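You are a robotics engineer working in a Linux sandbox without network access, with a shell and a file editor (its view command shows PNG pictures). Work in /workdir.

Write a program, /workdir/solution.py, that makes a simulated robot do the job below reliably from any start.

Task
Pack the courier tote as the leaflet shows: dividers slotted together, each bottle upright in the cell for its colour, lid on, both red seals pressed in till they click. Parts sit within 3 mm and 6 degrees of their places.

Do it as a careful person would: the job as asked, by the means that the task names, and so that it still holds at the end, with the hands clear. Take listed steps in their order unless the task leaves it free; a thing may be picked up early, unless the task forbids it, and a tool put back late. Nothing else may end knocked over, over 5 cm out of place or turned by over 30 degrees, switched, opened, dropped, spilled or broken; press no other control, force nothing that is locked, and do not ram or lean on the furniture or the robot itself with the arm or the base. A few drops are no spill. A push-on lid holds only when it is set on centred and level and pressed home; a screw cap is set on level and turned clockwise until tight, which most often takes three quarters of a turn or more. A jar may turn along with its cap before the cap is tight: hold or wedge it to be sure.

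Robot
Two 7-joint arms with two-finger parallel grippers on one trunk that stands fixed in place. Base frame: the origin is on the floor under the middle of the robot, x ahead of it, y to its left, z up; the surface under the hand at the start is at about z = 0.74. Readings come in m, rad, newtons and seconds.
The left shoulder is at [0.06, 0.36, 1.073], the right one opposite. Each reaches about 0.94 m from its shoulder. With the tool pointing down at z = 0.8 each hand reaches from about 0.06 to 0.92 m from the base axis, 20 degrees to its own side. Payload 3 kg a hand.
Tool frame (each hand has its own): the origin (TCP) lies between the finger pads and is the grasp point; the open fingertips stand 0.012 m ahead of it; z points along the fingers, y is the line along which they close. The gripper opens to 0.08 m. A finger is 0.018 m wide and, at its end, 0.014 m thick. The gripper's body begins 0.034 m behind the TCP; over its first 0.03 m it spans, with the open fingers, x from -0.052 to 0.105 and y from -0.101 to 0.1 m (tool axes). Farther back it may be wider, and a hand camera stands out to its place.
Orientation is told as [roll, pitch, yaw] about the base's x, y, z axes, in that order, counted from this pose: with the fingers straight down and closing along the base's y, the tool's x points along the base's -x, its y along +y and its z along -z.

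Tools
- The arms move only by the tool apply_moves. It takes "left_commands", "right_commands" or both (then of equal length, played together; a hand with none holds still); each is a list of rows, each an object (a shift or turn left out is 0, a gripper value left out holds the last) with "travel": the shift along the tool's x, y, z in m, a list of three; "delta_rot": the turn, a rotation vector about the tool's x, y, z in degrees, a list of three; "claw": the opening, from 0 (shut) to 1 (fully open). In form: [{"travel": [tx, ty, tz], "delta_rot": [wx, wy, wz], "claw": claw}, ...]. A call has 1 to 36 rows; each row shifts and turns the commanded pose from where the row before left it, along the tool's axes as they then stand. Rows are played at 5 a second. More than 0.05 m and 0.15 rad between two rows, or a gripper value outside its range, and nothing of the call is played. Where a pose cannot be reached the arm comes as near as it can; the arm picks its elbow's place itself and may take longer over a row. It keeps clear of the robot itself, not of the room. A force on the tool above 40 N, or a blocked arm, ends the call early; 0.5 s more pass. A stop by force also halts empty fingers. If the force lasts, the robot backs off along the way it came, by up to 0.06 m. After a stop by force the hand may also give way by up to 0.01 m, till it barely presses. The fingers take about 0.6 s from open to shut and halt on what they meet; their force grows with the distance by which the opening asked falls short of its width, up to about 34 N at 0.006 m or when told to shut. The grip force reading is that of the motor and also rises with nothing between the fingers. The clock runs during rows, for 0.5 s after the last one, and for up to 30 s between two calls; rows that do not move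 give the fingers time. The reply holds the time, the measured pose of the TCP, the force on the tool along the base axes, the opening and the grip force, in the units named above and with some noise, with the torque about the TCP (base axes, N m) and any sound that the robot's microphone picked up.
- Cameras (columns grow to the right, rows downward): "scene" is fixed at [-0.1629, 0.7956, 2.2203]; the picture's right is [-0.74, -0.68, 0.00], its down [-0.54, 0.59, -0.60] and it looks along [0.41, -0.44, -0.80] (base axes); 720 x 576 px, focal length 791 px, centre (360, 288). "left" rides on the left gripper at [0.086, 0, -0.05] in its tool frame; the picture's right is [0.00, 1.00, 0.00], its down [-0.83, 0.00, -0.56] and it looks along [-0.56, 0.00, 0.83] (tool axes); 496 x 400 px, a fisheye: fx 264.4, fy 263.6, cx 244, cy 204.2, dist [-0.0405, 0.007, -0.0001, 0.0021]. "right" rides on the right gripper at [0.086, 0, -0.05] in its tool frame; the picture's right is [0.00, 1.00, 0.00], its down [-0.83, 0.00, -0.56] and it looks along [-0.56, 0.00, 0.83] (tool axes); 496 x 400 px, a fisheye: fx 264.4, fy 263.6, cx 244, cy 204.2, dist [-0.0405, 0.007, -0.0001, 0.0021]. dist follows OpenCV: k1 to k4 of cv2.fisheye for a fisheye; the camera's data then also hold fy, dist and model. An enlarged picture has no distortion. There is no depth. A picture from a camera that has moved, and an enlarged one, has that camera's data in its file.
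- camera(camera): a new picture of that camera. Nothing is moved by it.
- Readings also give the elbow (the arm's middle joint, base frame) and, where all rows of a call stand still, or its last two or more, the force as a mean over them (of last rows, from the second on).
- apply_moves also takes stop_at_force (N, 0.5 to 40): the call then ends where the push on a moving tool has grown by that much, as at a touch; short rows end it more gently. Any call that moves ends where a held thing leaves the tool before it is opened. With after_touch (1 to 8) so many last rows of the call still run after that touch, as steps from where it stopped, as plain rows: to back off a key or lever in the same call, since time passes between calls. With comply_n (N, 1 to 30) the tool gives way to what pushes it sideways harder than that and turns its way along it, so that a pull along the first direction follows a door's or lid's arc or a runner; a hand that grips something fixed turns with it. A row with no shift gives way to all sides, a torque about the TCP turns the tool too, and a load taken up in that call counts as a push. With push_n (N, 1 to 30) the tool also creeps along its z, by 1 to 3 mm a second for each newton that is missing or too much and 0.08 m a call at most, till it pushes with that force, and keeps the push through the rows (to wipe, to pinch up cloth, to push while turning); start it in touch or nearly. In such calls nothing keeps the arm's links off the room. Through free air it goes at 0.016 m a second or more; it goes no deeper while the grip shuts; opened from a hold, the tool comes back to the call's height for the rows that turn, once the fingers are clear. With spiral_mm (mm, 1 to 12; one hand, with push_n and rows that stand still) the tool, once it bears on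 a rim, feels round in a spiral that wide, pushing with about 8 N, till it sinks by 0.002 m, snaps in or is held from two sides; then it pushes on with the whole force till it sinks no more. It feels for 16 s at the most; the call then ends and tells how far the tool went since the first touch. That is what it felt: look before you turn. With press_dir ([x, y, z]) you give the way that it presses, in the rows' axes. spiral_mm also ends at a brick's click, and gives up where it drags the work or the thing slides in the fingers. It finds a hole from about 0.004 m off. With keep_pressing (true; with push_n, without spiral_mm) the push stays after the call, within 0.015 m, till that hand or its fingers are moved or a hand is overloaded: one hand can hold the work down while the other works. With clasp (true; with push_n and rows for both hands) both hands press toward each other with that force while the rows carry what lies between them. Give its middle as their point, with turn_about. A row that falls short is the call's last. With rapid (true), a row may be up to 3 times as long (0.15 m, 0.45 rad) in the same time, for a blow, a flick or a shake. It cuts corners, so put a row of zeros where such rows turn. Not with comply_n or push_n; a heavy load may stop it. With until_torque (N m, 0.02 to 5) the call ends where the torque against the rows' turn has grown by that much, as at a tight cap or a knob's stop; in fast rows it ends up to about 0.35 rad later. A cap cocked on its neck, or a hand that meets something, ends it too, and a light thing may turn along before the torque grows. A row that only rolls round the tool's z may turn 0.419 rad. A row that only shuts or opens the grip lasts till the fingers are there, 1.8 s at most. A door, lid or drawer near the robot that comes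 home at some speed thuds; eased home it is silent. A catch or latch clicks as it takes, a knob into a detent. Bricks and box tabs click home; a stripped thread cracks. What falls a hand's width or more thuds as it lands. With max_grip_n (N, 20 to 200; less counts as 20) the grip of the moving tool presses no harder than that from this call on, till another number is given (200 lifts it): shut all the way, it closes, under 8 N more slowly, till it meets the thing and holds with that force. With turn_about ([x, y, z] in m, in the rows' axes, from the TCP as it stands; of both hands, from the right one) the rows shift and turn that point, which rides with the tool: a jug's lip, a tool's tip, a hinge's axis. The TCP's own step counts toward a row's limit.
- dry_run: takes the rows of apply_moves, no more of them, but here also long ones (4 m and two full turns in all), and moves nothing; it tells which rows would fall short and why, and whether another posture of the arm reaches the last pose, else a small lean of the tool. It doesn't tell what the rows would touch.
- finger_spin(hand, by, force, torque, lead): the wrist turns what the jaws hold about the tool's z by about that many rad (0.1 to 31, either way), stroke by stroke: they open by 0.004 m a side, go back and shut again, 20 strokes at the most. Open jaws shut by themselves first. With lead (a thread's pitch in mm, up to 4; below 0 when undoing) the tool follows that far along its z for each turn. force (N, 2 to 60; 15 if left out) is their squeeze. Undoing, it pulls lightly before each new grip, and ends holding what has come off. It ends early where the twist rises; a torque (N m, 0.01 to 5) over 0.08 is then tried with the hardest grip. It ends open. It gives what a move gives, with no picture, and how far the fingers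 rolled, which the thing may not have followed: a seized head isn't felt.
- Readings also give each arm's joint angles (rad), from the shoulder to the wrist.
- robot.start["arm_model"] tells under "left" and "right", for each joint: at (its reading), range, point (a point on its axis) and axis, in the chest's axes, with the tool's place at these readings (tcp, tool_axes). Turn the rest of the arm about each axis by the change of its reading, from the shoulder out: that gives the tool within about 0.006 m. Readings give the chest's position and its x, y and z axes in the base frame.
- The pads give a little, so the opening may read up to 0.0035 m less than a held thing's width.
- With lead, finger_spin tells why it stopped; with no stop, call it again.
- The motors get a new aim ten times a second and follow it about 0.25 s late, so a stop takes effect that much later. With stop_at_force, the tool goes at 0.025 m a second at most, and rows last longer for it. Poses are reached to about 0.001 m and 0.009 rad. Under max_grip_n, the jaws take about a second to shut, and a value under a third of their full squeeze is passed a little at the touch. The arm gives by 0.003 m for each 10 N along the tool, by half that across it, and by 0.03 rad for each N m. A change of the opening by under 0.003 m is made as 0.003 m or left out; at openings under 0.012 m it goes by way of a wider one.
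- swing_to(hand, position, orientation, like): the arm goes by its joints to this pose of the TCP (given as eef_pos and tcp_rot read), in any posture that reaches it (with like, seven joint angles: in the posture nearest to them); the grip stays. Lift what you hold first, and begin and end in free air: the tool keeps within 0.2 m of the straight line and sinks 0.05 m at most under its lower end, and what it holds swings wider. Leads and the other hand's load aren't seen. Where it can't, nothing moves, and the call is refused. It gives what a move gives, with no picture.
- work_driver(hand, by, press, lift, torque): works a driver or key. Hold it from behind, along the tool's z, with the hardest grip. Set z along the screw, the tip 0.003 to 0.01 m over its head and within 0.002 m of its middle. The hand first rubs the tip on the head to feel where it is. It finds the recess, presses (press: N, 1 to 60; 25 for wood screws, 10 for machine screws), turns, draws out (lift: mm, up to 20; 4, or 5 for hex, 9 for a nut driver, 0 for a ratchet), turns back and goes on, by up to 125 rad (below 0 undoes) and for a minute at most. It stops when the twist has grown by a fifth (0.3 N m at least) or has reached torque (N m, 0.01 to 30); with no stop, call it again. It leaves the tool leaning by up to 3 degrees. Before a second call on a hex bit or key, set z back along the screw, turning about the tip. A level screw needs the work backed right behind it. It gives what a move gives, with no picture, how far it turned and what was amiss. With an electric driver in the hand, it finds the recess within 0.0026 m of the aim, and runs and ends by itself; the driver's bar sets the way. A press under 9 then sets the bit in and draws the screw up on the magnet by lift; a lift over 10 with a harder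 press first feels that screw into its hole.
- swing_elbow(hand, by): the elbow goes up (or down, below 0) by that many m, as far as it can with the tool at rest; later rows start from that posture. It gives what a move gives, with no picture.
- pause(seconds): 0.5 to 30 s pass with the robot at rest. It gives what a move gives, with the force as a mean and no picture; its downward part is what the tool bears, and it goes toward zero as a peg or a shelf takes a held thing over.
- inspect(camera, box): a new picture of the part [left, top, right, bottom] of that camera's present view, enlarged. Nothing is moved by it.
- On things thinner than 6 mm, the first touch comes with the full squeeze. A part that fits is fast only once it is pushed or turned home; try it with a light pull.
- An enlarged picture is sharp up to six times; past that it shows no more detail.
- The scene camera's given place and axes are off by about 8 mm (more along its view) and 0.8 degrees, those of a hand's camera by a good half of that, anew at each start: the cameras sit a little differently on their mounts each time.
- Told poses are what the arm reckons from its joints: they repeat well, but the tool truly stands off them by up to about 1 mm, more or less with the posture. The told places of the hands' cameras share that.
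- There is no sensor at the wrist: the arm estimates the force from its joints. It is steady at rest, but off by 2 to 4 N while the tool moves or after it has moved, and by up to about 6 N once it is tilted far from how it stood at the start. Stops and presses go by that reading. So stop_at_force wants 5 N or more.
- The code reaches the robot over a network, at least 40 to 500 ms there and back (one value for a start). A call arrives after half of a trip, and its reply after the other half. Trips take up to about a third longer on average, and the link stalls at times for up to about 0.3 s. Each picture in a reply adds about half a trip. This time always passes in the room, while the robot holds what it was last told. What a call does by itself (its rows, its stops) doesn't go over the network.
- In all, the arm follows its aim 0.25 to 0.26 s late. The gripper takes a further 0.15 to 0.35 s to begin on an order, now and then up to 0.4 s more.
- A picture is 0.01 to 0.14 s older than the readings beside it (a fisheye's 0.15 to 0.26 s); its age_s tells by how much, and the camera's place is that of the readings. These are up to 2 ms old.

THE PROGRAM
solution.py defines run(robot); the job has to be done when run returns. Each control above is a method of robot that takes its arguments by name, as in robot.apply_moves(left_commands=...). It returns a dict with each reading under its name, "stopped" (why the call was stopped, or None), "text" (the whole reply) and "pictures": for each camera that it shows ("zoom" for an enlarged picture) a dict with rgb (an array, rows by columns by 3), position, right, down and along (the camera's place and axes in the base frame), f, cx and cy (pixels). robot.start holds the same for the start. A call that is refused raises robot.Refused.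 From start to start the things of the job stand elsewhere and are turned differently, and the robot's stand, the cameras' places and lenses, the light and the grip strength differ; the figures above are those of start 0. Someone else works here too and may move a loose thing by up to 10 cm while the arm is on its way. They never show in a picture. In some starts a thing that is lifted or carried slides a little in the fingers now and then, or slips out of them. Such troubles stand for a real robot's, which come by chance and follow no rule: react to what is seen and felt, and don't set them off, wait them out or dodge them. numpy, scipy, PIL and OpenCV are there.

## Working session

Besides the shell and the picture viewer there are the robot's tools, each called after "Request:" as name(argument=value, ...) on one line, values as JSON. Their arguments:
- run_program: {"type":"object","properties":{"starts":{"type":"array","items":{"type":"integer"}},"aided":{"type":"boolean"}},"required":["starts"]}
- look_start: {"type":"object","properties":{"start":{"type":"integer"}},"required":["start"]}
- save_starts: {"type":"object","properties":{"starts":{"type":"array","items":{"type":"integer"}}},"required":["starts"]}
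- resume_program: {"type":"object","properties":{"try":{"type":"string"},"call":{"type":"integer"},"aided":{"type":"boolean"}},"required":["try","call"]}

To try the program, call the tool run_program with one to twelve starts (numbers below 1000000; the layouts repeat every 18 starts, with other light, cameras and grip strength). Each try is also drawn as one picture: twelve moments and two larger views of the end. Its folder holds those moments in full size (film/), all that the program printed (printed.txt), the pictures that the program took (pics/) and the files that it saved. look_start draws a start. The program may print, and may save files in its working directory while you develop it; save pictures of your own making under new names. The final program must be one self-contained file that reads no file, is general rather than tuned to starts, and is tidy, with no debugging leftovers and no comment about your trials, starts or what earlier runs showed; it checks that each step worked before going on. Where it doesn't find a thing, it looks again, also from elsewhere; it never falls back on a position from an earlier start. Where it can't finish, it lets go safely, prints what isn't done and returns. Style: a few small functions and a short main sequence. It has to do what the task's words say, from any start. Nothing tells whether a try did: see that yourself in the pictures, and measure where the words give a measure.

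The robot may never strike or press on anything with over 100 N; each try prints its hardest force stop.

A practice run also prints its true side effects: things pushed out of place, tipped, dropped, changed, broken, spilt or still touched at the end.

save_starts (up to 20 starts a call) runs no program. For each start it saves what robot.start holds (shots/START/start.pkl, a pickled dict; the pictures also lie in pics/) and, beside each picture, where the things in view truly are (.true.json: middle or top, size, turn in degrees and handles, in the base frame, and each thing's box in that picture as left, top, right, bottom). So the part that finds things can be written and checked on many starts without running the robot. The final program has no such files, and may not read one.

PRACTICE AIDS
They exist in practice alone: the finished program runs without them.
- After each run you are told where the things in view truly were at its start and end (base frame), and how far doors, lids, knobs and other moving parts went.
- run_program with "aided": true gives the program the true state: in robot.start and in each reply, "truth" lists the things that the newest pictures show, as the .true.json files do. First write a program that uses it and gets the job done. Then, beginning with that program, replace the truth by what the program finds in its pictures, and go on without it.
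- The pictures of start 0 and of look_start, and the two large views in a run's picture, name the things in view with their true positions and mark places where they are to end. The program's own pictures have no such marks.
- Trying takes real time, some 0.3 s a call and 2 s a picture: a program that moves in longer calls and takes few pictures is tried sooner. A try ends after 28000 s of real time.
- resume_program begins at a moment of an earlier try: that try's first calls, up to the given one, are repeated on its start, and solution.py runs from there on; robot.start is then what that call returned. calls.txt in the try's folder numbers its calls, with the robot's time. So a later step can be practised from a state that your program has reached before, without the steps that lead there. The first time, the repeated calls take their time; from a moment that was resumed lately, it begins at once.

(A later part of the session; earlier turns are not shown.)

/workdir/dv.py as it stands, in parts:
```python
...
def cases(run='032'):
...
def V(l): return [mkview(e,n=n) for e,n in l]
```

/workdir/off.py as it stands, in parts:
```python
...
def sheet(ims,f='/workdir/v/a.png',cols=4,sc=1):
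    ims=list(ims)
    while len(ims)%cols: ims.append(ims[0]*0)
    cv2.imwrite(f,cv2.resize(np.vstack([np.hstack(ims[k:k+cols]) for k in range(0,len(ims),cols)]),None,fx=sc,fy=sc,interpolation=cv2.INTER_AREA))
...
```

```bash
cd /workdir && cat src/e_steps.py
```

```text
# ------------------------------------------------------------------ picking and placing

def measure(thing, views, sure=SURE):
    """Finds the thing again in close views; returns the motion from where it was thought to be."""
    again = fit(replace(thing, spread=ON_TABLE), views, 8 * MM)
    note('measure', thing, again)
    if (min(match_edges(view, again, 3 * MM)[1] for view in views) < sure
            or np.linalg.norm(again.middle - thing.middle) > 0.03):
        raise Trouble(f"the {thing.shape.name} is not where it was")
    change = again.pose @ np.linalg.inv(thing.pose)
    thing.pose = again.pose
    return change


def examine(arm, thing, like):
    """A close view of the whole thing, with the hand held much like that."""
    corners = thing.corners()
    top = np.r_[thing.middle[:2], thing.top]
    height = max(0.15 + 0.3 * np.ptp(corners, axis=0).max(), CRUISE - 0.02 - top[2])
    pose = arm.viewpoint(top, like.yaw, height, like.pitch)
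    if pose is None:
        raise Trouble(f"the {arm.name} camera can't get close enough")
    if arm.wound_up():
        arm.park()
    arm.travel(pose)
    return arm.look(corners)


def choose(bench, things, holds, goals, enough=12 * MM):
    """The best plan for any of those things that its arm can follow."""
    options = [plan for thing in things for plan in plans(bench, thing, holds, goals, enough)]
    for plan in sorted(options, key=lambda plan: -plan.score)[:8]:
        start, goal = plan.pose(plan.start), plan.pose(plan.goal)
        note('plan', plan, start, goal)
        if plan.arm.can_follow(via_cruise(plan.arm.pose(), start) + via_cruise(start, goal)):
            bench.plan = plan
            return plan
    return None


def arrange(bench, things, holds, goals, enough=12 * MM, lifts=None):
    """A plan for one of the things; if there is no fair one, one of them is first set down at a better place."""
    if not things:
        raise Trouble("the part is not to be seen")
    plan = choose(bench, [thing for thing in things if thing.spread is not ASKEW], holds, goals, enough)
    for thing in things:
        if plan is None or plan.score < 0.5:
            places = (frame(at, yaw) @ thing.shape.rest for at in bench.free_places()[:12]
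                      for yaw in range(0, 360 if thing.shape.symmetry else 1, 45))
            good = islice((place for place in places if any(
                plan.score > 2.5 for plan in plans(bench, replace(thing, pose=place), holds, goals, enough))), 12)
            aside = choose(bench, [thing], lifts or holds, [pose for place in good for pose in standing(thing, place)])
            if aside:
                pick(bench, aside)
                set_down(bench, aside)
                plan = choose(bench, [thing], holds, goals, enough)
    if plan is None and lifts and not pull_tote(bench, things[0]) and things[0].shape.symmetry:
        shove(bench, things[0])
    if plan is None:
        raise Trouble(f"no hand can bring the {things[0].shape.name} to its place")
    return plan


def pull_tote(bench, thing):
    """Draws the tote away from a thing that lies close by it; tells whether there was any use in that."""
    ground = apply(bench.tote.pose, mm(*product(np.linspace(-101, 101, 21), np.linspace(-51, 51, 11), [0])))
    shifts = [apply(frame(yaw=yaw), mm(length, 0, 0)) for length in range(40, 130, 20) for yaw in range(0, 360, 10)]
    free = [shift for shift in shifts if all(bench.room_at(ground + share * shift, bench.tote).min() > 0.01 * share
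                                             for share in (0.25, 0.5, 0.75, 1))]
    shift = max(free, key=lambda shift: min(gaps(thing, ground + shift).min(), 0.07), default=np.zeros(3))
    if not gaps(thing, ground).min() < min(0.05, gaps(thing, ground + shift).min() - 0.02):
        return False
    at, opening = (mm(0, 0, RIM + 17), 26 * MM) if bench.packed(LID) else (mm(0, 49.75, RIM - 1), 14 * MM)
    arm, _ = bench.arm_over(bench.tote.at + mm(0, 0, RIM))
    pose = min((arm.unwound(Pose(apply(side, at), heading(side[:3, 0]))) for side in alike(bench.tote.pose, 180)),
               key=arm.strain)
    arm.travel(pose.up(0.06))
    arm.grip(opening)
    if not arm.feel(pose):
        arm.grip(0)
        arm.feel(replace(arm.pose(), at=pose.at + shift), force=20)
        note('pulled', shift, arm.pose().at - pose.at, arm.opening(), arm.read('wrist_force'))
        arm.grip(opening)
    return True


def shove(bench, thing):
    """Pushes a lying thing with the shut fingers toward where there is more room to take hold of it."""
    middle, radius = np.r_[thing.middle[:2], TABLE], thing.shape.rest[2, 3]
    ways = [apply(frame(yaw=yaw), [1, 0, 0]) for yaw in range(0, 360, 15)]
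    rooms = [bench.room_at(middle + np.outer([0.05, 0.1], way), thing) for way in ways]
    for way, room in sorted(zip(ways, rooms), key=lambda pair: -pair[1].sum()):
        line = middle - np.outer(np.arange(0, 0.1, 2 * MM), way)
        behind = np.linalg.inv(thing.pose) @ frame(line[np.argmax(gaps(thing, line) > 0.02)], heading(way))
        holds = [Hold(behind @ pinching(radius / MM / 2, yaw, pitch), 0, 0, 0, abs(pitch) / 30)
                 for yaw in range(0, 360, 30) for pitch in (-25, -12, 0, 12, 25, 40)]
        plan = room.min() > radius and choose(bench, [thing], holds, [frame(0.1 * way) @ thing.pose])
        if plan:
            plan.arm.travel(plan.pose(plan.start).up(0.12))
            plan.arm.grip(0)
            if not plan.arm.feel(plan.pose(plan.start)):
                plan.arm.feel(plan.pose(plan.goal))
            note('shoved', plan.arm.pose().at - plan.pose(plan.goal).at)
            return


def grasp(bench, plan, guide=None):
    """Takes hold of the planned thing, which may be found by a guide that it stands in."""
    arm, hold, thing = plan.arm, plan.hold, plan.thing
    sure = 0.3 if thing.spread is ASKEW else SURE       # what lies askew is partly hidden by what it leans on
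    views = [examine(arm, guide or thing, plan.pose(plan.start))]
    plan.start = measure(guide or thing, views, sure) @ plan.start
    arm.move(plan.pose(plan.start).up(0.07), opening=hold.width + hold.spare)
    blocked = arm.feel(plan.pose(plan.start).up(28 * MM), step=10 * MM)
    if not blocked and not guide:
        plan.start = measure(thing, views + [arm.look(thing.corners())], sure) @ plan.start
    if blocked or arm.feel(plan.pose(plan.start).up(8 * MM)) or arm.feel(plan.pose(plan.start)):
        raise Trouble(f"the hand met something on its way to the {thing.shape.name}")
    arm.grip(0)
    if not plan.holds():
        arm.grip(hold.width + hold.spare)
        raise Trouble(f"the fingers missed the {thing.shape.name}")
    off = np.linalg.inv(plan.start @ hold.tool) @ arm.tool()    # the pads centre the thing along their y
    plan.hold = replace(hold, tool=hold.tool @ frame(off[:3, 3] * [1, 0, 1], pitch=np.degrees(off[0, 2])))
    bench.loose.remove(thing)
    bench.held, plan.guide = plan, guide
    note('gripped', plan)


def pick(bench, plan, guide=None):
    grasp(bench, plan, guide)
    arm = plan.arm
    if arm.feel(arm.pose().up(18 * MM), force=15) or arm.move(arm.pose().at_least(CRUISE)):
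        raise Trouble(f"the {plan.thing.shape.name} is caught")


def bring(plan, height, into=None):
    """Carries what is held over its place, and looks again at what it is to go into."""
    arm = plan.arm
    arm.travel(plan.pose(plan.goal).up(height))
    if into:
        view = arm.look(into.corners())
        view.hide(arm.tool() @ np.linalg.inv(plan.hold.tool), plan.thing.shape.pieces)
        plan.goal = measure(into, [view]) @ plan.goal
    note('brought', plan)


def lower(plan, stages):
    """Goes down in stages (mm over the goal), setting the hand right at each; returns how high it ended."""
    arm, goal = plan.arm, plan.pose(plan.goal)
    for height in stages:
        if not plan.holds():
            raise Trouble("the part slipped out of the fingers")
        if arm.feel(goal.up(height * MM), step=(5 if height > 2 else 1.5) * MM):
            break
    note('lowered', arm, goal)
    return arm.pose().at[2] - goal.at[2]


def let_go(bench, plan):
    arm = plan.arm
    arm.grip(plan.hold.width + plan.hold.slack)
    plan.thing.pose, plan.thing.spread, bench.held = plan.goal, ON_TABLE, None
    bench.loose.append(plan.thing)
    if arm.feel(arm.pose().up(22 * MM)):
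        raise Trouble("the hand caught on something")


def set_down(bench, plan, into=None):
    bring(plan, 0.125 if into else 0.05, into)
    lower(plan, (25, 4, -1))
    let_go(bench, plan)


def put_back(bench):
    """Returns what a hand still holds to where it was taken from."""
    plan = bench.held
    if plan and plan.holds():
        plan.goal = plan.start
        set_down(bench, plan, plan.guide)
    bench.held = None


def put_aside(bench):
    """Sets what a hand still holds on a free part of the table."""
    for at in bench.free_places()[:1] if bench.held else ():
        bench.held.start[:2, 3], bench.held.guide = at[:2], None
        put_back(bench)


def touch(bench, top, over=5 * MM):
    """Sets the shut fingers lightly on a point; returns the arm, and how much higher they came to rest."""
    arm, goal = bench.arm_over(top + mm(0, 0, 12))
    arm.travel(goal.up(over + 0.04))
    arm.grip(0)
    if not arm.feel(goal.up(over)):
        arm.feel(goal.up(-5 * MM), 8, 1.5 * MM)
    note('pressed', arm, goal)
    return arm, arm.pose().at[2] - goal.at[2]


def push(arm, force):
    """Presses on with that force; tells whether something clicked."""
    arm.play([{}] * 4, push_n=force)
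    note('pushed', force, arm.pose().at, arm.read('wrist_force'))
    return any(sound in arm.reading["text"] for sound in ("snap", "click"))


# ------------------------------------------------------------------ the job

def pack_divider(bench, slot, x):
    shape, yaw, short = (LONG_DIVIDER, 0, 8) if slot == RACK_SLOTS[0] else (SHORT_DIVIDER, 90, 17)
    seat = frame(mm(x, 0, FLOOR), yaw)
    if slot in bench.slots:
        if not bench.of(RACK):
            raise Trouble("the rack is not to be seen")
        rack = bench.of(RACK)[0]
        divider = min(bench.of(shape), key=lambda thing: np.linalg.norm(thing.at - racked(rack, slot).at))
        divider.pose = racked(rack, slot).pose
        plan = choose(bench, [divider], DIVIDER_HOLDS, alike(bench.tote.pose @ seat @ frame(mm(0, 0, short)), 180))
        if plan is None:
            raise Trouble("no hand can bring the divider to the tote")
        pick(bench, plan, rack)
        bring(plan, 0.125, bench.tote)
        if lower(plan, (102 - short, 82 - short, 67 - short, 6, 0)) > 6 * MM:
            raise Trouble("the divider did not go in")
        bench.slots.remove(slot)
        let_go(bench, plan)
    if abs(touch(bench, apply(bench.tote.pose @ seat, mm(0, 0, DIVIDER_HEIGHT)), 18 * MM)[1]) > 2.5 * MM:
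        raise Trouble("the divider does not sit at its height")
    bench.pack(shape, seat)


def stand_up(bench, bottles):
    """Sets one of those bottles upright on a free part of the table."""
    goals = [pose for at in bench.free_places()[:8] for pose in alike(frame(at), 30)]
    if any(bottle.shape in BOTTLES.values() for bottle in bottles):
        plan = arrange(bench, bottles, BOTTLE_HOLDS, goals, 4 * MM)
    else:
        plan = arrange(bench, bottles, FALLEN_HOLDS, goals, lifts=FALLEN_LIFTS)
    pick(bench, plan)
    set_down(bench, plan)
    plan.thing.shape = BOTTLES[plan.thing.shape.colour]


def off_centre(bench, bottle, seat):
    """The shift that would bring a bottle in the tote to its seat."""
    arm, pose = bench.arm_over(bench.tote.at + mm(0, 0, RIM))
    view = examine(arm, bench.tote, pose)
    cap = Thing(CAPS[bottle.shape.colour], measure(bench.tote, [view]) @ bottle.pose)
    measure(cap, [view], 0.75)
    bottle.pose = cap.pose
    note('off_centre', np.round(1000 * ((bench.tote.pose @ seat)[:3, 3] - bottle.at), 1))
    return (bench.tote.pose @ seat)[:3, 3] - bottle.at


def rock(bench, bottle, seat, shift):
    """Tips a bottle against the corner that it stands too near for the fingers, so that its foot slides off it."""
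    arm, _ = bench.arm_over(bench.tote.at + mm(0, 0, RIM))
    way = bench.tote.pose[:3, :2] @ np.sign(seat[:2, 3]) / np.sqrt(2)
    at = bottle.at + mm(0, 0, BOTTLE_HEIGHT - 1) - 23 * MM * way
    pose = min((arm.unwound(Pose(at, heading(way) + turn)) for turn in (0, 180)), key=arm.strain)
    arm.travel(pose.up(0.04))
    arm.grip(0)
    if not arm.feel(pose):
        arm.feel(replace(pose, at=at + min(13 * MM + shift @ way, 10 * MM) * way + mm(0, 0, 6)), step=1.5 * MM)
        note('rocked', 1000 * (arm.pose().at - at), arm.read('wrist_force'))
        arm.feel(pose.up(10 * MM), step=1.5 * MM)


def centre(bench, bottle, seat):
    """Shifts a bottle to the middle of its cell."""
    for tolerance in mm(2, 2, 2, 2.4, 2.4, 2.7):
        shift = off_centre(bench, bottle, seat)
        if np.linalg.norm(shift) < tolerance:
            return
        plan = choose(bench, [bottle], CELL_HOLDS, alike(frame(shift) @ bottle.pose, 0), 4 * MM)
        if plan:
            grasp(bench, plan, bench.tote)
            plan.goal[:3, 3] = plan.start[:3, 3] + shift
            plan.arm.feel(plan.arm.pose().up(22 * MM), force=15)
            lower(plan, (22, 12, 3, -3))
            let_go(bench, plan)
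        else:
            rock(bench, bottle, seat, shift)
    raise Trouble(f"the {bottle.shape.name} does not stay in the middle of its cell")


def next_cell(bench):
    """The first empty cell; but one whose bottle lies hemmed in waits until the others are out of the way."""
    empty = [(colour, seat) for colour, seat in CELLS if not any(part.pose is seat for part in bench.seats)]
    for colour, seat in empty:
        lifts = (plan for bottle in bench.of(FALLEN[colour])
                 for plan in plans(bench, bottle, FALLEN_LIFTS, [bottle.pose]))
        if bench.of(BOTTLES[colour]) or any(plan.score > 3.5 for plan in lifts):
            return colour, seat
    return empty[0]


def pack_bottle(bench):
    for bottle in bench.of(*BOTTLES.values(), *FALLEN.values()):
        if bottle.top > TABLE + (RIM - 2) * MM:
            stand_up(bench, [bottle])
    colour, seat = next_cell(bench)
    note('cell', colour, seat[:2, 3])
    if not bench.of(BOTTLES[colour]):
        stand_up(bench, bench.of(FALLEN[colour]))
    bottle = next(filter(bench.in_tote, bench.of(BOTTLES[colour])), None)
    if bottle is None or np.linalg.norm(off_centre(bench, bottle, seat)) > 0.02:
        things, holds = ([bottle], CELL_HOLDS) if bottle else (bench.of(BOTTLES[colour]), BOTTLE_HOLDS)
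        plan = arrange(bench, things, holds, alike(bench.tote.pose @ seat, 0), 4 * MM)
        pick(bench, plan, bottle and bench.tote)
        bring(plan, 0.115, bench.tote)
        if lower(plan, (100, 65, 26, 12, 3, -3)) > 12 * MM:
            raise Trouble("the bottle did not go in")
        let_go(bench, plan)
        bottle = plan.thing
    centre(bench, bottle, seat)
    bench.pack(bottle.shape, seat)


def check_cells(bench):
    """Looks at each packed bottle once more, and packs it anew if it has been shifted since."""
    for part in [part for part in bench.seats if part.shape in BOTTLES.values()]:
        bottle = replace(part, pose=bench.tote.pose @ part.pose)
        if np.linalg.norm(off_centre(bench, bottle, part.pose)) > 2 * MM:
            bench.seats.remove(part)
            bench.loose.append(bottle)
            pack_bottle(bench)
    while len(bench.packed(*BOTTLES.values())) < len(CELLS):
        pack_bottle(bench)


def close_lid(bench):
    seat = frame(mm(0, 0, RIM - LID_LIP))
    plan = arrange(bench, bench.of(LID), LID_HOLDS, alike(bench.tote.pose @ seat, 180))
    plan.goal = measure(bench.tote, [examine(plan.arm, bench.tote, plan.pose(plan.goal))]) @ plan.goal
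    pick(bench, plan)
    bring(plan, 0.05)
    if not -2 * MM < lower(plan, (25, 10, 3, -4)) < 14 * MM:
        raise Trouble("the lid did not come to lie on the tote")
    let_go(bench, plan)
    handle = apply(plan.goal, mm(0, 0, HANDLE_TOP))
    arm, _ = touch(bench, handle, 10 * MM)
    push(arm, 15)
    if abs(arm.pose().at[2] - 12 * MM - handle[2]) > 2 * MM:
        raise Trouble("the lid is not seated")
    bench.pack(LID, seat)


def find_lid(bench, arm, yaw):
    """Measures the closed tote by its lid; returns the view and the motion from where it was thought to be."""
    lid = bench.packed(LID)[0]
    view = examine(arm, lid, Pose(lid.at, yaw))
    change = measure(lid, [view])
    bench.tote.pose = change @ bench.tote.pose
    return view, change


def allow_for_slide(plan):
    """Looks at the seal in the hand, and shifts its goal if it has slid across its pin."""
    arm, held = plan.arm, plan.arm.tool() @ np.linalg.inv(plan.hold.tool)
    tries = [Thing(replace(SEAL, colour="glossy red"), frame(mm(0, 0, -sunk)) @ held, spread=UNTURNED)
             for sunk in (0, 3, 6, 9)]
    view = arm.look(tries[1].corners(), 10 * MM)
    seal = max((fit(guess, [view], 4 * MM) for guess in tries), key=lambda thing: thing.seen)
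    ahead = apply(frame(yaw=arm.pose().yaw), [1, 0, 0])
    slide = (seal.at - held[:3, 3]) @ ahead
    note('slide', np.round(slide * 1000, 1), np.round((seal.at - held[:3, 3]) * 1000, 1), seal.seen)
    if seal.seen < 0.8:
        raise Trouble("the seal has turned in the fingers")
    if abs(slide) > 2.2 * MM:
        plan.goal = frame(-slide * ahead) @ plan.goal


def find_hole(plan):
    """Lowers the seal's pin into its hole; where it meets the rim, tries again a little to each side."""
    aim = plan.goal
    for x, y in ((0, 0), (1.2, 0), (-1.2, 0), (0, 1.2), (0, -1.2)):
        plan.goal = frame(mm(x, y, 0)) @ aim
        if lower(plan, (26, 15, 0)) < 6 * MM:
            return
    raise Trouble("the seal did not go in")


def lay_down(bench, seals):
    """Tilts a seal that stands on its head so far that it topples onto its side."""
    goals = [frame(at + mm(0, 0, 11), yaw, 120) for at in bench.free_places()[:8] for yaw in range(0, 360, 45)]
    plan = arrange(bench, seals, UPENDED_LIFTS[:1], goals, lifts=UPENDED_LIFTS)
    pick(bench, plan)
    set_down(bench, plan)


def insert_seal(bench, seat):
    if bench.of(UPENDED):
        lay_down(bench, bench.of(UPENDED))
        bench.survey(0)
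    goals = alike(bench.tote.pose @ seat @ frame(mm(0, 0, 8)), 0)
    plan = arrange(bench, bench.of(SEAL), SEAL_HOLDS, goals, 6 * MM, SEAL_LIFTS)
    arm = plan.arm
    plan.goal = find_lid(bench, arm, plan.pose(plan.goal).yaw)[1] @ plan.goal
    pick(bench, plan)
    bring(plan, 0.04)
    allow_for_slide(plan)
    find_hole(plan)
    let_go(bench, plan)


def press_seal(bench, x):
    seat = frame(mm(x, 0, RIM - LID_LIP + LID_TOP + 8))
    for inserted in (False, True):
        arm, pose = bench.arm_over(bench.tote.at + mm(0, 0, RIM))
        view, _ = find_lid(bench, arm, pose.yaw)
        head = apply(bench.tote.pose @ seat, mm(0, 0, 8))
        if view.sample(view.mask("glossy red"), head[None, None]) > 0.5:
            break
        if inserted:
            raise Trouble("the seal is not in its hole")
        insert_seal(bench, seat)
    arm, height = touch(bench, head, 14 * MM)
    if height < -3 * MM or not any(push(arm, force) for force in (22, 26, 30)):
        raise Trouble("the seal did not click")
    bench.pack(SEAL, seat)


def steps():
    """The leaflet's steps in their order, each as its name, its function and its arguments."""
    for slot, x in zip(RACK_SLOTS, (0, -PITCH, 0, PITCH)):
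        yield "divider", pack_divider, (slot, x)
    for _ in CELLS:
        yield "bottle", pack_bottle, ()
    yield "check of the cells", check_cells, ()
    yield "lid", close_lid, ()
    for x in (HOLE_X, -HOLE_X):
        yield "seal", press_seal, (x,)


def persist(bench, step, arguments, troubles):
    """Does a step; after each mishap the hands are freed and the table is surveyed anew, from another side."""
    for yaw in (0, 0, 30, -30, 15, -15) * 2:
        try:
            if not bench.surveyed:
                put_back(bench)
                bench.survey(yaw)
                note('stock', [(t.shape.name, np.round(t.middle, 3).tolist(), round(float(t.seen), 2)) for t in bench.loose])
            note('step', step.__name__, arguments)
            step(bench, *arguments)
            return True
        except troubles as trouble:
            print(f"Starting this step over: {trouble}.")
            note('NOTE', trouble)
            note('trouble', bench)
            bench.note_failure()
    return False


def run(robot):
    bench, todo = Bench(robot), list(steps())
    troubles = (Trouble, robot.Refused, ValueError)     # the last is raised by a fit to a picture that shows too little
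    while todo and persist(bench, *todo[0][1:], troubles):
        todo.pop(0)
    for finish in (lambda: put_back(bench), lambda: put_aside(bench), bench.left.park, bench.right.park):
        with suppress(*troubles):
            finish()
    print("Not done: " + ", ".join(name for name, *_ in todo) if todo else "The tote is packed and sealed.")
```

```bash
cd /workdir && cat x_drop.py dv.py t47.py; cat src/dev.py; cat mk.sh mkfinal.py; ls; ls runs | tail -30
```

```text
import random as _rnd
def _drop(bench, slot, x):
    shape, yaw, short = (LONG_DIVIDER, 0, 8) if slot == RACK_SLOTS[0] else (SHORT_DIVIDER, 90, 17)
    seat = frame(mm(x, 0, FLOOR), yaw); rack = bench.of(RACK)[0]
    divider = min(bench.of(shape), key=lambda thing: np.linalg.norm(thing.at - racked(rack, slot).at))
    plan = choose(bench, [divider], DIVIDER_HOLDS, alike(bench.tote.pose @ seat @ frame(mm(0, 0, short)), 180))
    grasp(bench, plan, rack); arm = plan.arm
    arm.feel(arm.pose().up(18 * MM), force=15)
    if _rnd.random() < 0.5:
        rows = rows_through([arm.pose(), arm.pose().at_least(CRUISE)], 0.045) + [{}]; k = _rnd.choice([0, 1, 1, 2])
    else:
        arm.move(arm.pose().at_least(CRUISE))
        rows = rows_through([arm.pose()] + via_cruise(arm.pose(), plan.pose(plan.goal).up(0.125)), 0.045) + [{}]; k = _rnd.randrange(len(rows) - 2)
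    rows[k] = dict(rows[k], claw=0.15); _w('##### drop', slot, 'row', k, len(rows))
    arm.play(rows[:k + 4] + [{}])
    bench.held = None; bench.slots.remove(slot)
    return arm.pose().at
def _views(bench, at, slot):
    _S['tag'] = 'wide%d' % slot
    at = np.r_[at[:2], TABLE + 0.03]
    for arm in bench.arms[::-1]:
        for x, y in SURVEY[arm.name]:
            if y * at[1] < -0.02: continue
            arm.travel(arm.viewpoint(np.array([x, y, TABLE]), 0, 0.4, 10))
            if arm.opening() < 0.07: arm.grip(0.08)
            arm.look()
    T = [t for t in _S['truth'] if 'divider' in t['name']]
    for t in T: _w('TRUE', t)
    lost = [t for t in T if all(np.linalg.norm(np.subtract(t['centre'], o)) > 0.004 for o in _known(bench))]
    arm, _ = bench.arm_over(at)
    _S['tag'] = 'near%d' % slot
    for turn, height, pitch in ((100, 0.28, 0), (35, 0.3, 25), (-35, 0.27, -10), (-100, 0.28, 0)):
        pose = arm.viewpoint(at, arm.middle_yaw(at) + turn * arm.side, height, pitch)
        if pose: arm.travel(pose); arm.look(at + mm(*product((-100, 100), (-100, 100), (0,))))
    _S['tag'] = 'close%d' % slot
    for t in lost[:1]:
        _w('LOST', np.round(at, 3), t); c = np.array(t['centre']); _lost.append(c); arm, _ = bench.arm_over(c); r = t['size'][0] * 550
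        for turn, height, pitch in ((90, 0.2, 0), (0, 0.22, 15), (-90, 0.2, 0)):
            pose = arm.viewpoint(c, arm.middle_yaw(c) + turn * arm.side, height, pitch)
            if pose: arm.travel(pose); arm.look(c + mm(*product((-r, r), (-r, r), (0,))))
_lost = []
def _known(bench): return [t.middle for t in bench.packed() + bench.of(LONG_DIVIDER, SHORT_DIVIDER)] + _lost
def _run(robot):
    _rnd.seed(int(robot.start['pictures']['left']['rgb'].sum()))
    bench = Bench(robot); bench.red_spots = lambda *a: []; bench.survey(0); first = _rnd.choice([0, 1, 1, 2, 2, 3])
    note('stock', [(t.shape.name, np.round(t.middle, 4).tolist(), round(t.yaw, 2)) for t in bench.loose + [bench.tote]])
    for k, (slot, x) in enumerate(zip(RACK_SLOTS, (0, -PITCH, 0, PITCH))):
        note('step', 'divider', k)
        try:
            if k < first: pack_divider(bench, slot, x)
            else:
                at = _drop(bench, slot, x); _views(bench, at, slot); note('trouble', bench)
        except Trouble as e: _w('NOTE', e); return
from off import *
import re,ast
def cases(run='032'):
    out=[]
    for d in sorted(glob.glob('runs/%s_start*'%run),key=lambda s:int(s.split('start')[1])):
        s=int(d.split('start')[1]); L=rawlog(d[5:]); T=open(d+'/trace.txt').read().split('\n')
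        slots=[int(l.split()[3]) for l in T if '##### drop' in l]; lost=[l for l in T if ' LOST ' in l]
        B=sorted(glob.glob(d+'/bench*.pkl'),key=lambda f:int(re.search(r'bench(\d+)',f)[1]))
        for slot,l,b in zip(slots,lost,B):
            at=np.array(re.search(r'\[(.*?)\]',l)[1].split(),float); t=ast.literal_eval(l[l.index('{'):])
            g=lambda tag:[(e,n) for n,e in enumerate(L) if e['tag']==tag+str(slot) and (('dist' in e['pic'])==(tag=='wide'))]
            out.append(dict(s=s,slot=slot,at=at,truth=t,near=g('near'),close=g('close'),wide=g('wide'),bench=b))
    return out
def V(l): return [mkview(e,n=n) for e,n in l]
from dv import *
C=cases(os.environ.get('RUN','032')); which=sys.argv[1]
for k in (map(int,sys.argv[2:]) if sys.argv[2:] else range(len(C))):
    c=C[k]; T=c['truth']; shape=LONG_DIVIDER if 'long' in T['name'] else SHORT_DIVIDER; t0=time.time(); tc=np.array(T['centre'])
    vs=V({'both':c['near']+c['close'],'null':c['near']}.get(which) or c[which])
    b=loadbench(c['bench']); known=[b.tote]+b.loose+b.packed()
    cl=[Evidence(v,known) for v in vs]
    at=c['at'] if which in('near',) else tc+[0.01,-0.01,0]
    if which=='null': d=(c['at']-tc)[:2]+1e-3; at=tc+np.r_[d/np.linalg.norm(d)*0.13,0]
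    t=likeliest(shape,cl,at,0.13 if which=='near' else 0.045)
    print(k,c['s'],'%.0fs'%(time.time()-t0),'score %.3f'%t.seen,np.round((t.middle-tc)*1000,1).tolist(),'tilt %.1f (%d)'%(np.degrees(np.arccos(t.pose[2,2])),T['tilt']),'yaw %.1f'%(wrap(2*(t.yaw-T['yaw']))/2),'foot %.1f top %.1f'%(1000*(t.corners()[:,2].min()-T['foot_top_z'][0]),1000*(t.top-T['foot_top_z'][1])),flush=True)

# ---- development only
import pickle as _pk, time as _tm, re as _re
_LOG = []; _TR = open('trace.txt', 'w'); _S = dict(t=0, truth=[], n=0, tag='survey')
def _w(*a): print('%6.1f' % _S['t'], *a, file=_TR, flush=True)
def _r(v, k=1000, d=1): return np.round(np.asarray(v, float) * k, d).tolist()
def _p(p): return '%s y%.1f p%.1f r%.1f' % (_r(p.at), p.yaw, p.pitch, p.roll)
_vinit = View.__init__
def _vlog(self, picture, arm):
    _vinit(self, picture, arm)
    self.n = len(_LOG)
    _LOG.append(dict(pic=dict(picture, rgb=cv2.imencode('.png', picture['rgb'])[1]), hand=arm.name, tool=arm.tool(), opening=arm.opening(), mount=arm.mount.copy(), wood=arm.wood, t=_S['t'], tag=_S['tag'], truth=_S['truth']))
View.__init__ = _vlog
def _near(at, name=None):
    c = [t for t in _S['truth'] if name is None or name in t['name']]
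    if not c: return ''
    t = min(c, key=lambda t: np.linalg.norm(np.subtract(t['centre'], at)))
    return 'TRUE %s %s yaw %s tilt %s z %s' % (t['name'], _r(t['centre'], d=0), t.get('yaw'), t.get('tilt'), t.get('foot_top_z'))
def note(kind, *a):
    if kind == 'step': _S['tag'] = '%s%s' % a; _w('===== call', _S['n'], *a)
    elif kind == 'measure': _w('measure #%d' % (len(_LOG) - 1), a[0].shape.name, _r(a[1].at), 'yaw %.2f' % a[1].yaw, 'moved', _r(a[1].at - a[0].at), '%.2f' % wrap(a[1].yaw - a[0].yaw), 'seen %.2f' % a[1].seen, _near(a[1].at, a[0].shape.name))
    elif kind == 'plan': _w('plan', a[0].arm.name, a[0].thing.shape.name, 'score %.2f' % a[0].score, _p(a[1]), '->', _p(a[2]))
    elif kind in ('gripped', 'lifted', 'brought', 'released'):
        plan = a[0]; arm = plan.arm
        th = plan.thing; v = arm.look(); part = arm.tool() @ np.linalg.inv(plan.hold.tool)
        c = Thing(th.shape, part).corners(); mid = (c.min(0) + c.max(0)) / 2
        _w(kind, '#%d' % v.n, _p(arm.pose()), 'w %.1f' % (arm.opening() * 1000), 'expect', _r(mid), 'top %.1f' % (c[:, 2].max() * 1000), _near(mid, th.shape.name))
    elif kind in ('lowered', 'pressed'): _w(kind, 'off', _r(a[0].pose().at - a[1].at), _r(a[0].pose().numbers()[3:] - a[1].numbers()[3:], 1, 2), 'F', _r(a[0].read('wrist_force'), 1))
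    elif kind == 'trouble':
        for arm in a[0].arms: arm.look()
        b = a[0]; pack = lambda t: (next((k + (':' + c if c else '') for k, v in globals().items() for c, s in (v.items() if isinstance(v, dict) and k.isupper() else [('', v)]) if s is t.shape), None), t.pose, t.seen, t.spread is ASKEW)
        if b.tote: _pk.dump(([pack(t) for t in [b.tote] + b.loose], [pack(t) for t in b.seats], b.room, b.back, b.slots), open('bench%d.pkl' % _S['t'], 'wb'))
    else: _w(kind, *a)
class _Spy:
    def __init__(s, robot): s.robot = robot; s.start = robot.start; s.Refused = robot.Refused
    def __getattr__(s, name):
        def call(**k):
            r = getattr(s.robot, name)(**k); _S['n'] += 1
            _S['t'] = r.get('time_s', _S['t'])
            if r.get('truth') and r.get('pictures'): _S['truth'] = r['truth']['things'] if isinstance(r['truth'], dict) else r['truth']
            snd = [l for l in r['text'].split('\n') if _re.search('sound|hear|click|thud|micro', l)]
            if r.get('stopped') or snd: _w('  call %d' % _S['n'], name, 'stopped:', str(r.get('stopped'))[:110], snd)
            for key in r:
                if 'out of reach' in key: _w('  call %d' % _S['n'], 'SHORT', key[:5], str(r[key])[:110], r.get(key.split()[0] + '_joint angles'))
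            if name == 'dry_run' and 'would fall short' in r['text']: _w('  dry', r['text'][:150])
            for h in ('left', 'right'):
                if h + '_joint angles' in r: _S[h] = r[h + '_joint angles']
            return r
        return call
_run = run
def run(robot):
    t0 = _tm.process_time()
    try:
        _run(_Spy(robot))
    finally:
        _pk.dump(_LOG, open('log.pkl', 'wb')); print('sim %.0f s, cpu %.0f s, %d calls, %d views' % (_S['t'], _tm.process_time() - t0, _S['n'], len(_LOG)))
cd /workdir; cat src/a_model.py src/b_vision.py src/c_arm.py src/d_bench.py src/e_steps.py src/dev.py > solution.py; python3 -m py_compile solution.py
import ast,re,sys,builtins
parts=[open('/workdir/src/'+f).read().strip('\n') for f in('a_model.py','b_vision.py','c_arm.py','d_bench.py','e_steps.py')]
s='\n\n\n'.join(parts)+'\n'
s=re.sub(r'^ *note\(.*\n','',s,flags=re.M)
open('/workdir/solution.py','w').write(s)
t=ast.parse(s)
used={n.id for n in ast.walk(t) if isinstance(n,ast.Name) and isinstance(n.ctx,ast.Load)}|{n.attr for n in ast.walk(t) if isinstance(n,ast.Attribute) and isinstance(n.ctx,ast.Load)}
defd={n.name for n in ast.walk(t) if isinstance(n,(ast.FunctionDef,ast.ClassDef))}|{n.id for n in ast.walk(t) if isinstance(n,ast.Name) and isinstance(n.ctx,ast.Store)}|{a.asname or a.name for n in ast.walk(t) if isinstance(n,(ast.Import,ast.ImportFrom)) for a in n.names}|{n.attr for n in ast.walk(t) if isinstance(n,ast.Attribute) and isinstance(n.ctx,ast.Store)}
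args={n.arg for n in ast.walk(t) if isinstance(n,ast.arg)}|{n.name for n in ast.walk(t) if isinstance(n,ast.ExceptHandler)}
print('unused',sorted(defd-used)); print('undefined',sorted({n.id for n in ast.walk(t) if isinstance(n,ast.Name)}-defd-args-set(dir(builtins))))
for f in ast.walk(t):
    if isinstance(f,ast.FunctionDef):
        u={n.id for n in ast.walk(f) if isinstance(n,ast.Name) and isinstance(n.ctx,ast.Load)}
        d={a.arg for a in f.args.args}|{n.id for n in ast.walk(f) if isinstance(n,ast.Name) and isinstance(n.ctx,ast.Store)}
        if d-u-{'_','self'}: print(f.name,d-u-{'_','self'})
        if f.end_lineno-f.lineno>24: print('long',f.name,f.end_lineno-f.lineno+1)
print(len(s.split('\n')),'lines; long:',[k+1 for k,l in enumerate(s.split('\n')) if len(l)>120])
__pycache__
a.txt
b.txt
cells.py
dv.py
g1.py
g2.py
g3.py
geo.py
hg.py
lib0.py
mk.sh
mkfinal.py
mkres.py
mksv.py
mont.py
movers.py
notes.py
off.py
pics
runs
scan.py
sheet.py
shots
show.py
solution.py
src
start0
t1.py
t10.py
t11.py
t12.py
t13.py
t14.py
t15.py
t16.py
t17.py
t18.py
t19.py
t2.py
t20.py
t21.py
t22.py
t23.py
t24.py
t25.py
t26.py
t27.py
t28.py
t29.py
t3.py
t30.py
t31.py
t32.py
t33.py
t34.py
t35.py
t36.py
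t37.py
t38.py
t39.py
t4.py
t40.py
t41.py
t42.py
t43.py
t44.py
t45.py
t46.py
t47.py
t5.py
t6.py
t7.py
t8.py
t9.py
t_detect.py
tstock.py
v
x_bottle.py
x_corner.py
x_drop.py
x_seal.py
028_start112
028_start113
028_start114
028_start115
029_start107
030_start55
031_start116
031_start117
031_start118
031_start119
031_start120
031_start121
031_start122
031_start123
031_start124
031_start125
031_start126
031_start127
032_start0
032_start1
032_start13
032_start16
032_start2
032_start3
032_start4
032_start5
032_start6
032_start7
032_start8
032_start9
```

```bash
cd /workdir && cp /tmp/final_031.py solution.py && ls runs/032_start0 && cat runs/032_start0/printed.txt | head -40; cat mkres.py
```

```text
bench195.pkl
bench287.pkl
bench375.pkl
calls.txt
film
film.png
log.pkl
pics
printed.txt
solution.py
trace.txt
sim 408 s, cpu 12 s, 228 calls, 64 views
# python3 mkres.py RUN_start steps_done [extra.py] : solution.py that resumes with that many steps packed
import sys,re,ast,os,pickle,numpy as np
from off import *
run,done=sys.argv[1],int(sys.argv[2]); L=rawlog(run); s=int(run.split('start')[1])
mounts={e['hand']:e['mount'].tolist() for e in L}; wood={e['hand']:e['wood'].tolist() for e in L if e['wood'] is not None}
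m=[re.search(r'measure #\d+ tote (\[.*?\]) yaw (\S+)',l) for l in open('runs/'+run+'/trace.txt')]; m=[x for x in m if x][-1]
st=FR(s).start; lens={h:{k:v for k,v in next(e['pic'] for e in L if e['hand']==h and 'dist' in e['pic']).items() if k in('f','cx','cy')} for h in mounts}
os.system('sh mk.sh')
open('solution.py','a').write(f'''
_Bench=Bench; _steps=steps
def Bench(robot):
    robot.start=dict(robot.start, arm_model={ {h:{'point':st['arm_model'][h]['point']} for h in mounts} }, pictures={{h:dict(l,rgb=np.zeros((400,496,3))) for h,l in {lens}.items()}})
    robot.start["chest position"]={list(st['chest position'])}
    for h,j in { {h:st[h+'_joint angles'] for h in mounts} }.items(): robot.start[h+'_joint angles']=j
    b=_Bench(robot); b.calibrated=True
    for a in b.arms: a.mount=np.array({mounts}[a.name]); a.wood=np.float32({wood}[a.name]); a.reading=robot.pause(seconds=0.5)
    b.tote=Thing(TOTE,frame(np.array({m[1]})/1000,{m[2]}))
    parts=[(LONG_DIVIDER,frame(mm(0,0,FLOOR)))]+[(SHORT_DIVIDER,frame(mm(x,0,FLOOR),90)) for x in(-50,0,50)]+[(BOTTLES[c],seat) for c,seat in CELLS]+[(LID,frame(mm(0,0,92)))]+[(SEAL,frame(mm(113,0,109)))]
    b.seats=[Thing(*p) for p in parts[:{done}]]; b.slots=list(RACK_SLOTS[{done}:])
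    if '_prepare' in globals(): _prepare(b)
    return b
def steps(): return list(_steps())[{done}:]
'''+(open(sys.argv[3]).read() if len(sys.argv)>3 else ''))
```

```bash
cd /workdir && grep -h "LOST" runs/032_start*/trace.txt | cut -c1-420; cat off.py
```

```text
 174.1 LOST [0.504 0.057 0.77 ] {'name': 'long divider', 'centre': [0.484, 0.063, 0.793], 'size': [0.194, 0.003, 0.06], 'yaw': -54.0, 'tilt': 90, 'foot_top_z': [0.744, 0.842]}
 265.6 LOST [0.588 0.167 0.77 ] {'name': 'short divider', 'centre': [0.66, 0.233, 0.758], 'size': [0.094, 0.003, 0.06], 'yaw': -123.0, 'tilt': 99, 'foot_top_z': [0.74, 0.777]}
 353.7 LOST [0.611 0.357 0.77 ] {'name': 'short divider', 'centre': [0.591, 0.359, 0.779], 'size': [0.094, 0.003, 0.06], 'yaw': -91.0, 'tilt': 50, 'foot_top_z': [0.758, 0.799]}
 197.6 LOST [0.591 0.033 0.77 ] {'name': 'short divider', 'centre': [0.575, 0.108, 0.741], 'size': [0.094, 0.003, 0.06], 'yaw': -138.0, 'tilt': 90, 'foot_top_z': [0.74, 0.743]}
 283.0 LOST [0.54  0.139 0.77 ] {'name': 'short divider', 'centre': [0.498, 0.245, 0.775], 'size': [0.094, 0.003, 0.06], 'yaw': -105.0, 'tilt': 0, 'foot_top_z': [0.745, 0.805]}
 362.8 LOST [0.455 0.261 0.77 ] {'name': 'short divider', 'centre': [0.425, 0.265, 0.756], 'size': [0.094, 0.003, 0.06], 'yaw': -105.0, 'tilt': 120, 'foot_top_z': [0.74, 0.772]}
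 185.8 LOST [0.595 0.361 0.77 ] {'name': 'short divider', 'centre': [0.574, 0.364, 0.779], 'size': [0.094, 0.003, 0.06], 'yaw': -96.0, 'tilt': 50, 'foot_top_z': [0.758, 0.799]}
 197.7 LOST [0.633 0.242 0.77 ] {'name': 'short divider', 'centre': [0.631, 0.274, 0.761], 'size': [0.094, 0.003, 0.06], 'yaw': -7.0, 'tilt': 47, 'foot_top_z': [0.74, 0.783]}
 276.0 LOST [0.627 0.408 0.77 ] {'name': 'short divider', 'centre': [0.605, 0.403, 0.779], 'size': [0.094, 0.003, 0.06], 'yaw': -79.0, 'tilt': 50, 'foot_top_z': [0.758, 0.799]}
 321.3 LOST [0.688 0.128 0.77 ] {'name': 'short divider', 'centre': [0.693, 0.13, 0.852], 'size': [0.094, 0.003, 0.06], 'yaw': -3.0, 'tilt': 14, 'foot_top_z': [0.813, 0.892]}
 290.6 LOST [0.695 0.119 0.77 ] {'name': 'short divider', 'centre': [0.703, 0.173, 0.77], 'size': [0.094, 0.003, 0.06], 'yaw': -21.0, 'tilt': 9, 'foot_top_z': [0.74, 0.8]}
 254.6 LOST [0.654 0.246 0.77 ] {'name': 'short divider', 'centre': [0.632, 0.247, 0.779], 'size': [0.094, 0.003, 0.06], 'yaw': -90.0, 'tilt': 50, 'foot_top_z': [0.758, 0.799]}
 316.7 LOST [0.551 0.225 0.77 ] {'name': 'short divider', 'centre': [0.584, 0.329, 0.741], 'size': [0.094, 0.003, 0.06], 'yaw': -94.0, 'tilt': 90, 'foot_top_z': [0.74, 0.743]}
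 285.0 LOST [0.571 0.089 0.77 ] {'name': 'short divider', 'centre': [0.568, 0.105, 0.851], 'size': [0.094, 0.003, 0.06], 'yaw': -8.0, 'tilt': 16, 'foot_top_z': [0.809, 0.892]}
 298.6 LOST [0.544 0.273 0.77 ] {'name': 'short divider', 'centre': [0.512, 0.272, 0.756], 'size': [0.094, 0.003, 0.06], 'yaw': -89.0, 'tilt': 120, 'foot_top_z': [0.74, 0.772]}
 252.0 LOST [ 0.529 -0.014  0.77 ] {'name': 'short divider', 'centre': [0.537, 0.02, 0.77], 'size': [0.094, 0.003, 0.06], 'yaw': -104.0, 'tilt': 0, 'foot_top_z': [0.74, 0.8]}
 331.4 LOST [0.566 0.31  0.77 ] {'name': 'short divider', 'centre': [0.603, 0.31, 0.761], 'size': [0.094, 0.003, 0.06], 'yaw': -94.0, 'tilt': 90, 'foot_top_z': [0.76, 0.763]}
 202.0 LOST [0.581 0.148 0.77 ] {'name': 'short divider', 'centre': [0.544, 0.264, 0.79], 'size': [0.094, 0.003, 0.06], 'yaw': -58.0, 'tilt': 38, 'foot_top_z': [0.76, 0.82]}
import pickle,glob,json,time,sys,os
exec(''.join(open('/workdir/src/'+f).read() for f in ('a_model.py','b_vision.py','c_arm.py','d_bench.py')))
class FA:
    def __init__(s,n): s.name=n; s.wood=None; s.mount=np.zeros(6)
    def tool(s): return s.t
    def opening(s): return s.o
def rawlog(d): return pickle.load(open(glob.glob('/workdir/runs/'+d+'/log.pkl')[0],'rb'))
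def mkview(e,a=None,n=0):
    if a is None: a=FA(e['hand']); a.mount=e['mount']; a.wood=e['wood']
    a.t,a.o=e['tool'],e['opening']
    v=View(dict(e['pic'],rgb=cv2.imdecode(e['pic']['rgb'],1)),a); v.tag=e['tag']; v.n=n; return v
def load(d,upto=None):
    arms={h:FA(h) for h in('left','right')}
    return [mkview(e,arms[e['hand']],n) for n,e in enumerate(rawlog(d)[:upto])],arms
PAL=np.uint8([[120,90,50],[200,200,200],[170,170,170],[0,0,255],[60,60,255],[255,0,0],[0,255,0],[255,160,0],[140,0,200],[160,40,200],[255,140,200]])
def draw(v,things=(),kinds=False,label=''):
    im=(PAL[v.kind] if kinds else np.uint8(255*(v.lens['rgb']/255)**0.8))[...,::-1].copy(); im[v.hidden>0]//=2
    for t in things:
        pts,px,n=outline(v,t); sh,f=find_edges(v,v.mask(t.shape.colour),px,n,4)
        for p,nn,s,ff in zip(px,n,sh,f):
            if np.abs(p).max()>2000: continue
            cv2.circle(im,tuple(np.int32(p*16)),12,(0,255,255) if ff else (0,0,255),-1,cv2.LINE_AA,4)
            if ff: cv2.line(im,tuple(np.int32(p*16)),tuple(np.int32((p+nn*s*10)*16)),(0,255,0),1,cv2.LINE_AA,4)
    cv2.putText(im,'%s %s %s'%(v.n,v.arm.name[0],label),(3,14),0,0.5,(255,255,255))
    return cv2.copyMakeBorder(im,0,496-im.shape[0],0,0,0)
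def sheet(ims,f='/workdir/v/a.png',cols=4,sc=1):
    ims=list(ims)
    while len(ims)%cols: ims.append(ims[0]*0)
    cv2.imwrite(f,cv2.resize(np.vstack([np.hstack(ims[k:k+cols]) for k in range(0,len(ims),cols)]),None,fx=sc,fy=sc,interpolation=cv2.INTER_AREA))
def truth(s):
    T={}
    for c in ['scene','left','right']:
        for t in json.load(open(f'/workdir/shots/{s%18}/pics/000_{c}.true.json'))['things']: T[(t['name'],tuple(t['centre']))]=t
    return list(T.values())
class FR:
    def __init__(s,st): s.start=pickle.load(open(f'/workdir/shots/{st%18}/start.pkl','rb'))
def rebench(run):
    s=int(run.split('start')[1]); L=rawlog(run); b=Bench(FR(s)); arms={h:FA(h) for h in('left','right')}
    n=next((k for k,e in enumerate(L) if e['tag']!='survey'),len(L)); vs=[mkview(e,arms[e['hand']],k) for k,e in enumerate(L[:n])]
    sv=[v for v in vs if 'dist' in v.lens][:6]
    b.find_tote(sv)
    for h in('right','left'):
        c=[v for v in vs if v.arm.name==h and 'dist' not in v.lens and v.n>sv[-1].n+NZ(vs,sv)]
        if c: fit(b.tote,c,calibrate=True)
        fit(b.tote,c+[v for v in sv if v.arm.name==h],reach=4*MM,calibrate=True)
    b.calibrated=True; b.take_stock(sv); b.map_table(sv); b.loose+=b.search([[v] for v in vs if 'dist' not in v.lens and v.n<sv[-1].n+1+NZ(vs,sv)],2,(SEAL,0),(SEAL,20),(SEAL,101)); b.cal=arms; return b,sv
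def mapim(b):
    im=np.uint8(b.room>0)[...,None]*np.uint8([60,100,140])
    for j,x in enumerate(b.back): im[j,min(int((x-MAP_X[0,0])/MAP_STEP),im.shape[1]-1)]=(0,0,255)
    for t in b.loose+[b.tote]:
        cv2.polylines(im,[cv2.convexHull(np.int32((t.corners()[:,:2]-[MAP_X[0,0],MAP_Y[0,0]])/MAP_STEP))],True,(0,255,0))
    return cv2.resize(im[::-1],None,fx=2,fy=2,interpolation=0)

def NZ(vs,sv): return sum(np.allclose(v.tool,sv[-1].tool) for v in vs if v.n>sv[-1].n)
def loadbench(path):
    L,S,room,back,slots=pickle.load(open(path,'rb')); b=Bench(FR(int(path.split('start')[1].split('/')[0])))
    def un(n,pose,seen,ask):
        k,_,c=n.partition(':'); return Thing(globals()[k][c] if c else globals()[k],pose,seen,ASKEW if ask else ON_TABLE)
    b.tote,*b.loose=[un(*t) for t in L]; b.seats=[un(*t) for t in S]; b.room,b.back,b.slots=room,back,slots; b.calibrated=True
    return b
```

```bash
cd /workdir && cat > t48.py <<'E'
from dv import *
C=cases()
ims=[]
for k in (2,5,16,12):
    for v in V(C[k]['close']):
        im=np.uint8(255*(v.lens['rgb']/255)**0.7)[...,::-1].copy(); im=cv2.resize(im,(496,int(496*im.shape[0]/im.shape[1]))) if im.shape[1]>=im.shape[0] else cv2.resize(im,(int(496*im.shape[1]/im.shape[0]),496))
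        ims.append(cv2.copyMakeBorder(im,0,496-im.shape[0],0,496-im.shape[1],0))
sheet(ims,cols=3,sc=0.9)
E
python3 t48.py; grep -h -B3 -A6 "slipped" runs/031_start117/printed.txt runs/031_start125/printed.txt | head -40
```

```text
Starting this step over: the part slipped out of the fingers.
Starting this step over: the fingers missed the short divider.
Starting this step over: the fingers missed the short divider.
Starting this step over: the fingers missed the short divider.
Starting this step over: the fingers missed the short divider.
Starting this step over: the fingers missed the short divider.
Starting this step over: the fingers missed the short divider.
--
Starting this step over: the part slipped out of the fingers.
Starting this step over: the fingers missed the short divider.
Starting this step over: the fingers missed the short divider.
Starting this step over: the fingers missed the short divider.
Starting this step over: the fingers missed the short divider.
Starting this step over: the fingers missed the short divider.
Starting this step over: the fingers missed the short divider.
```

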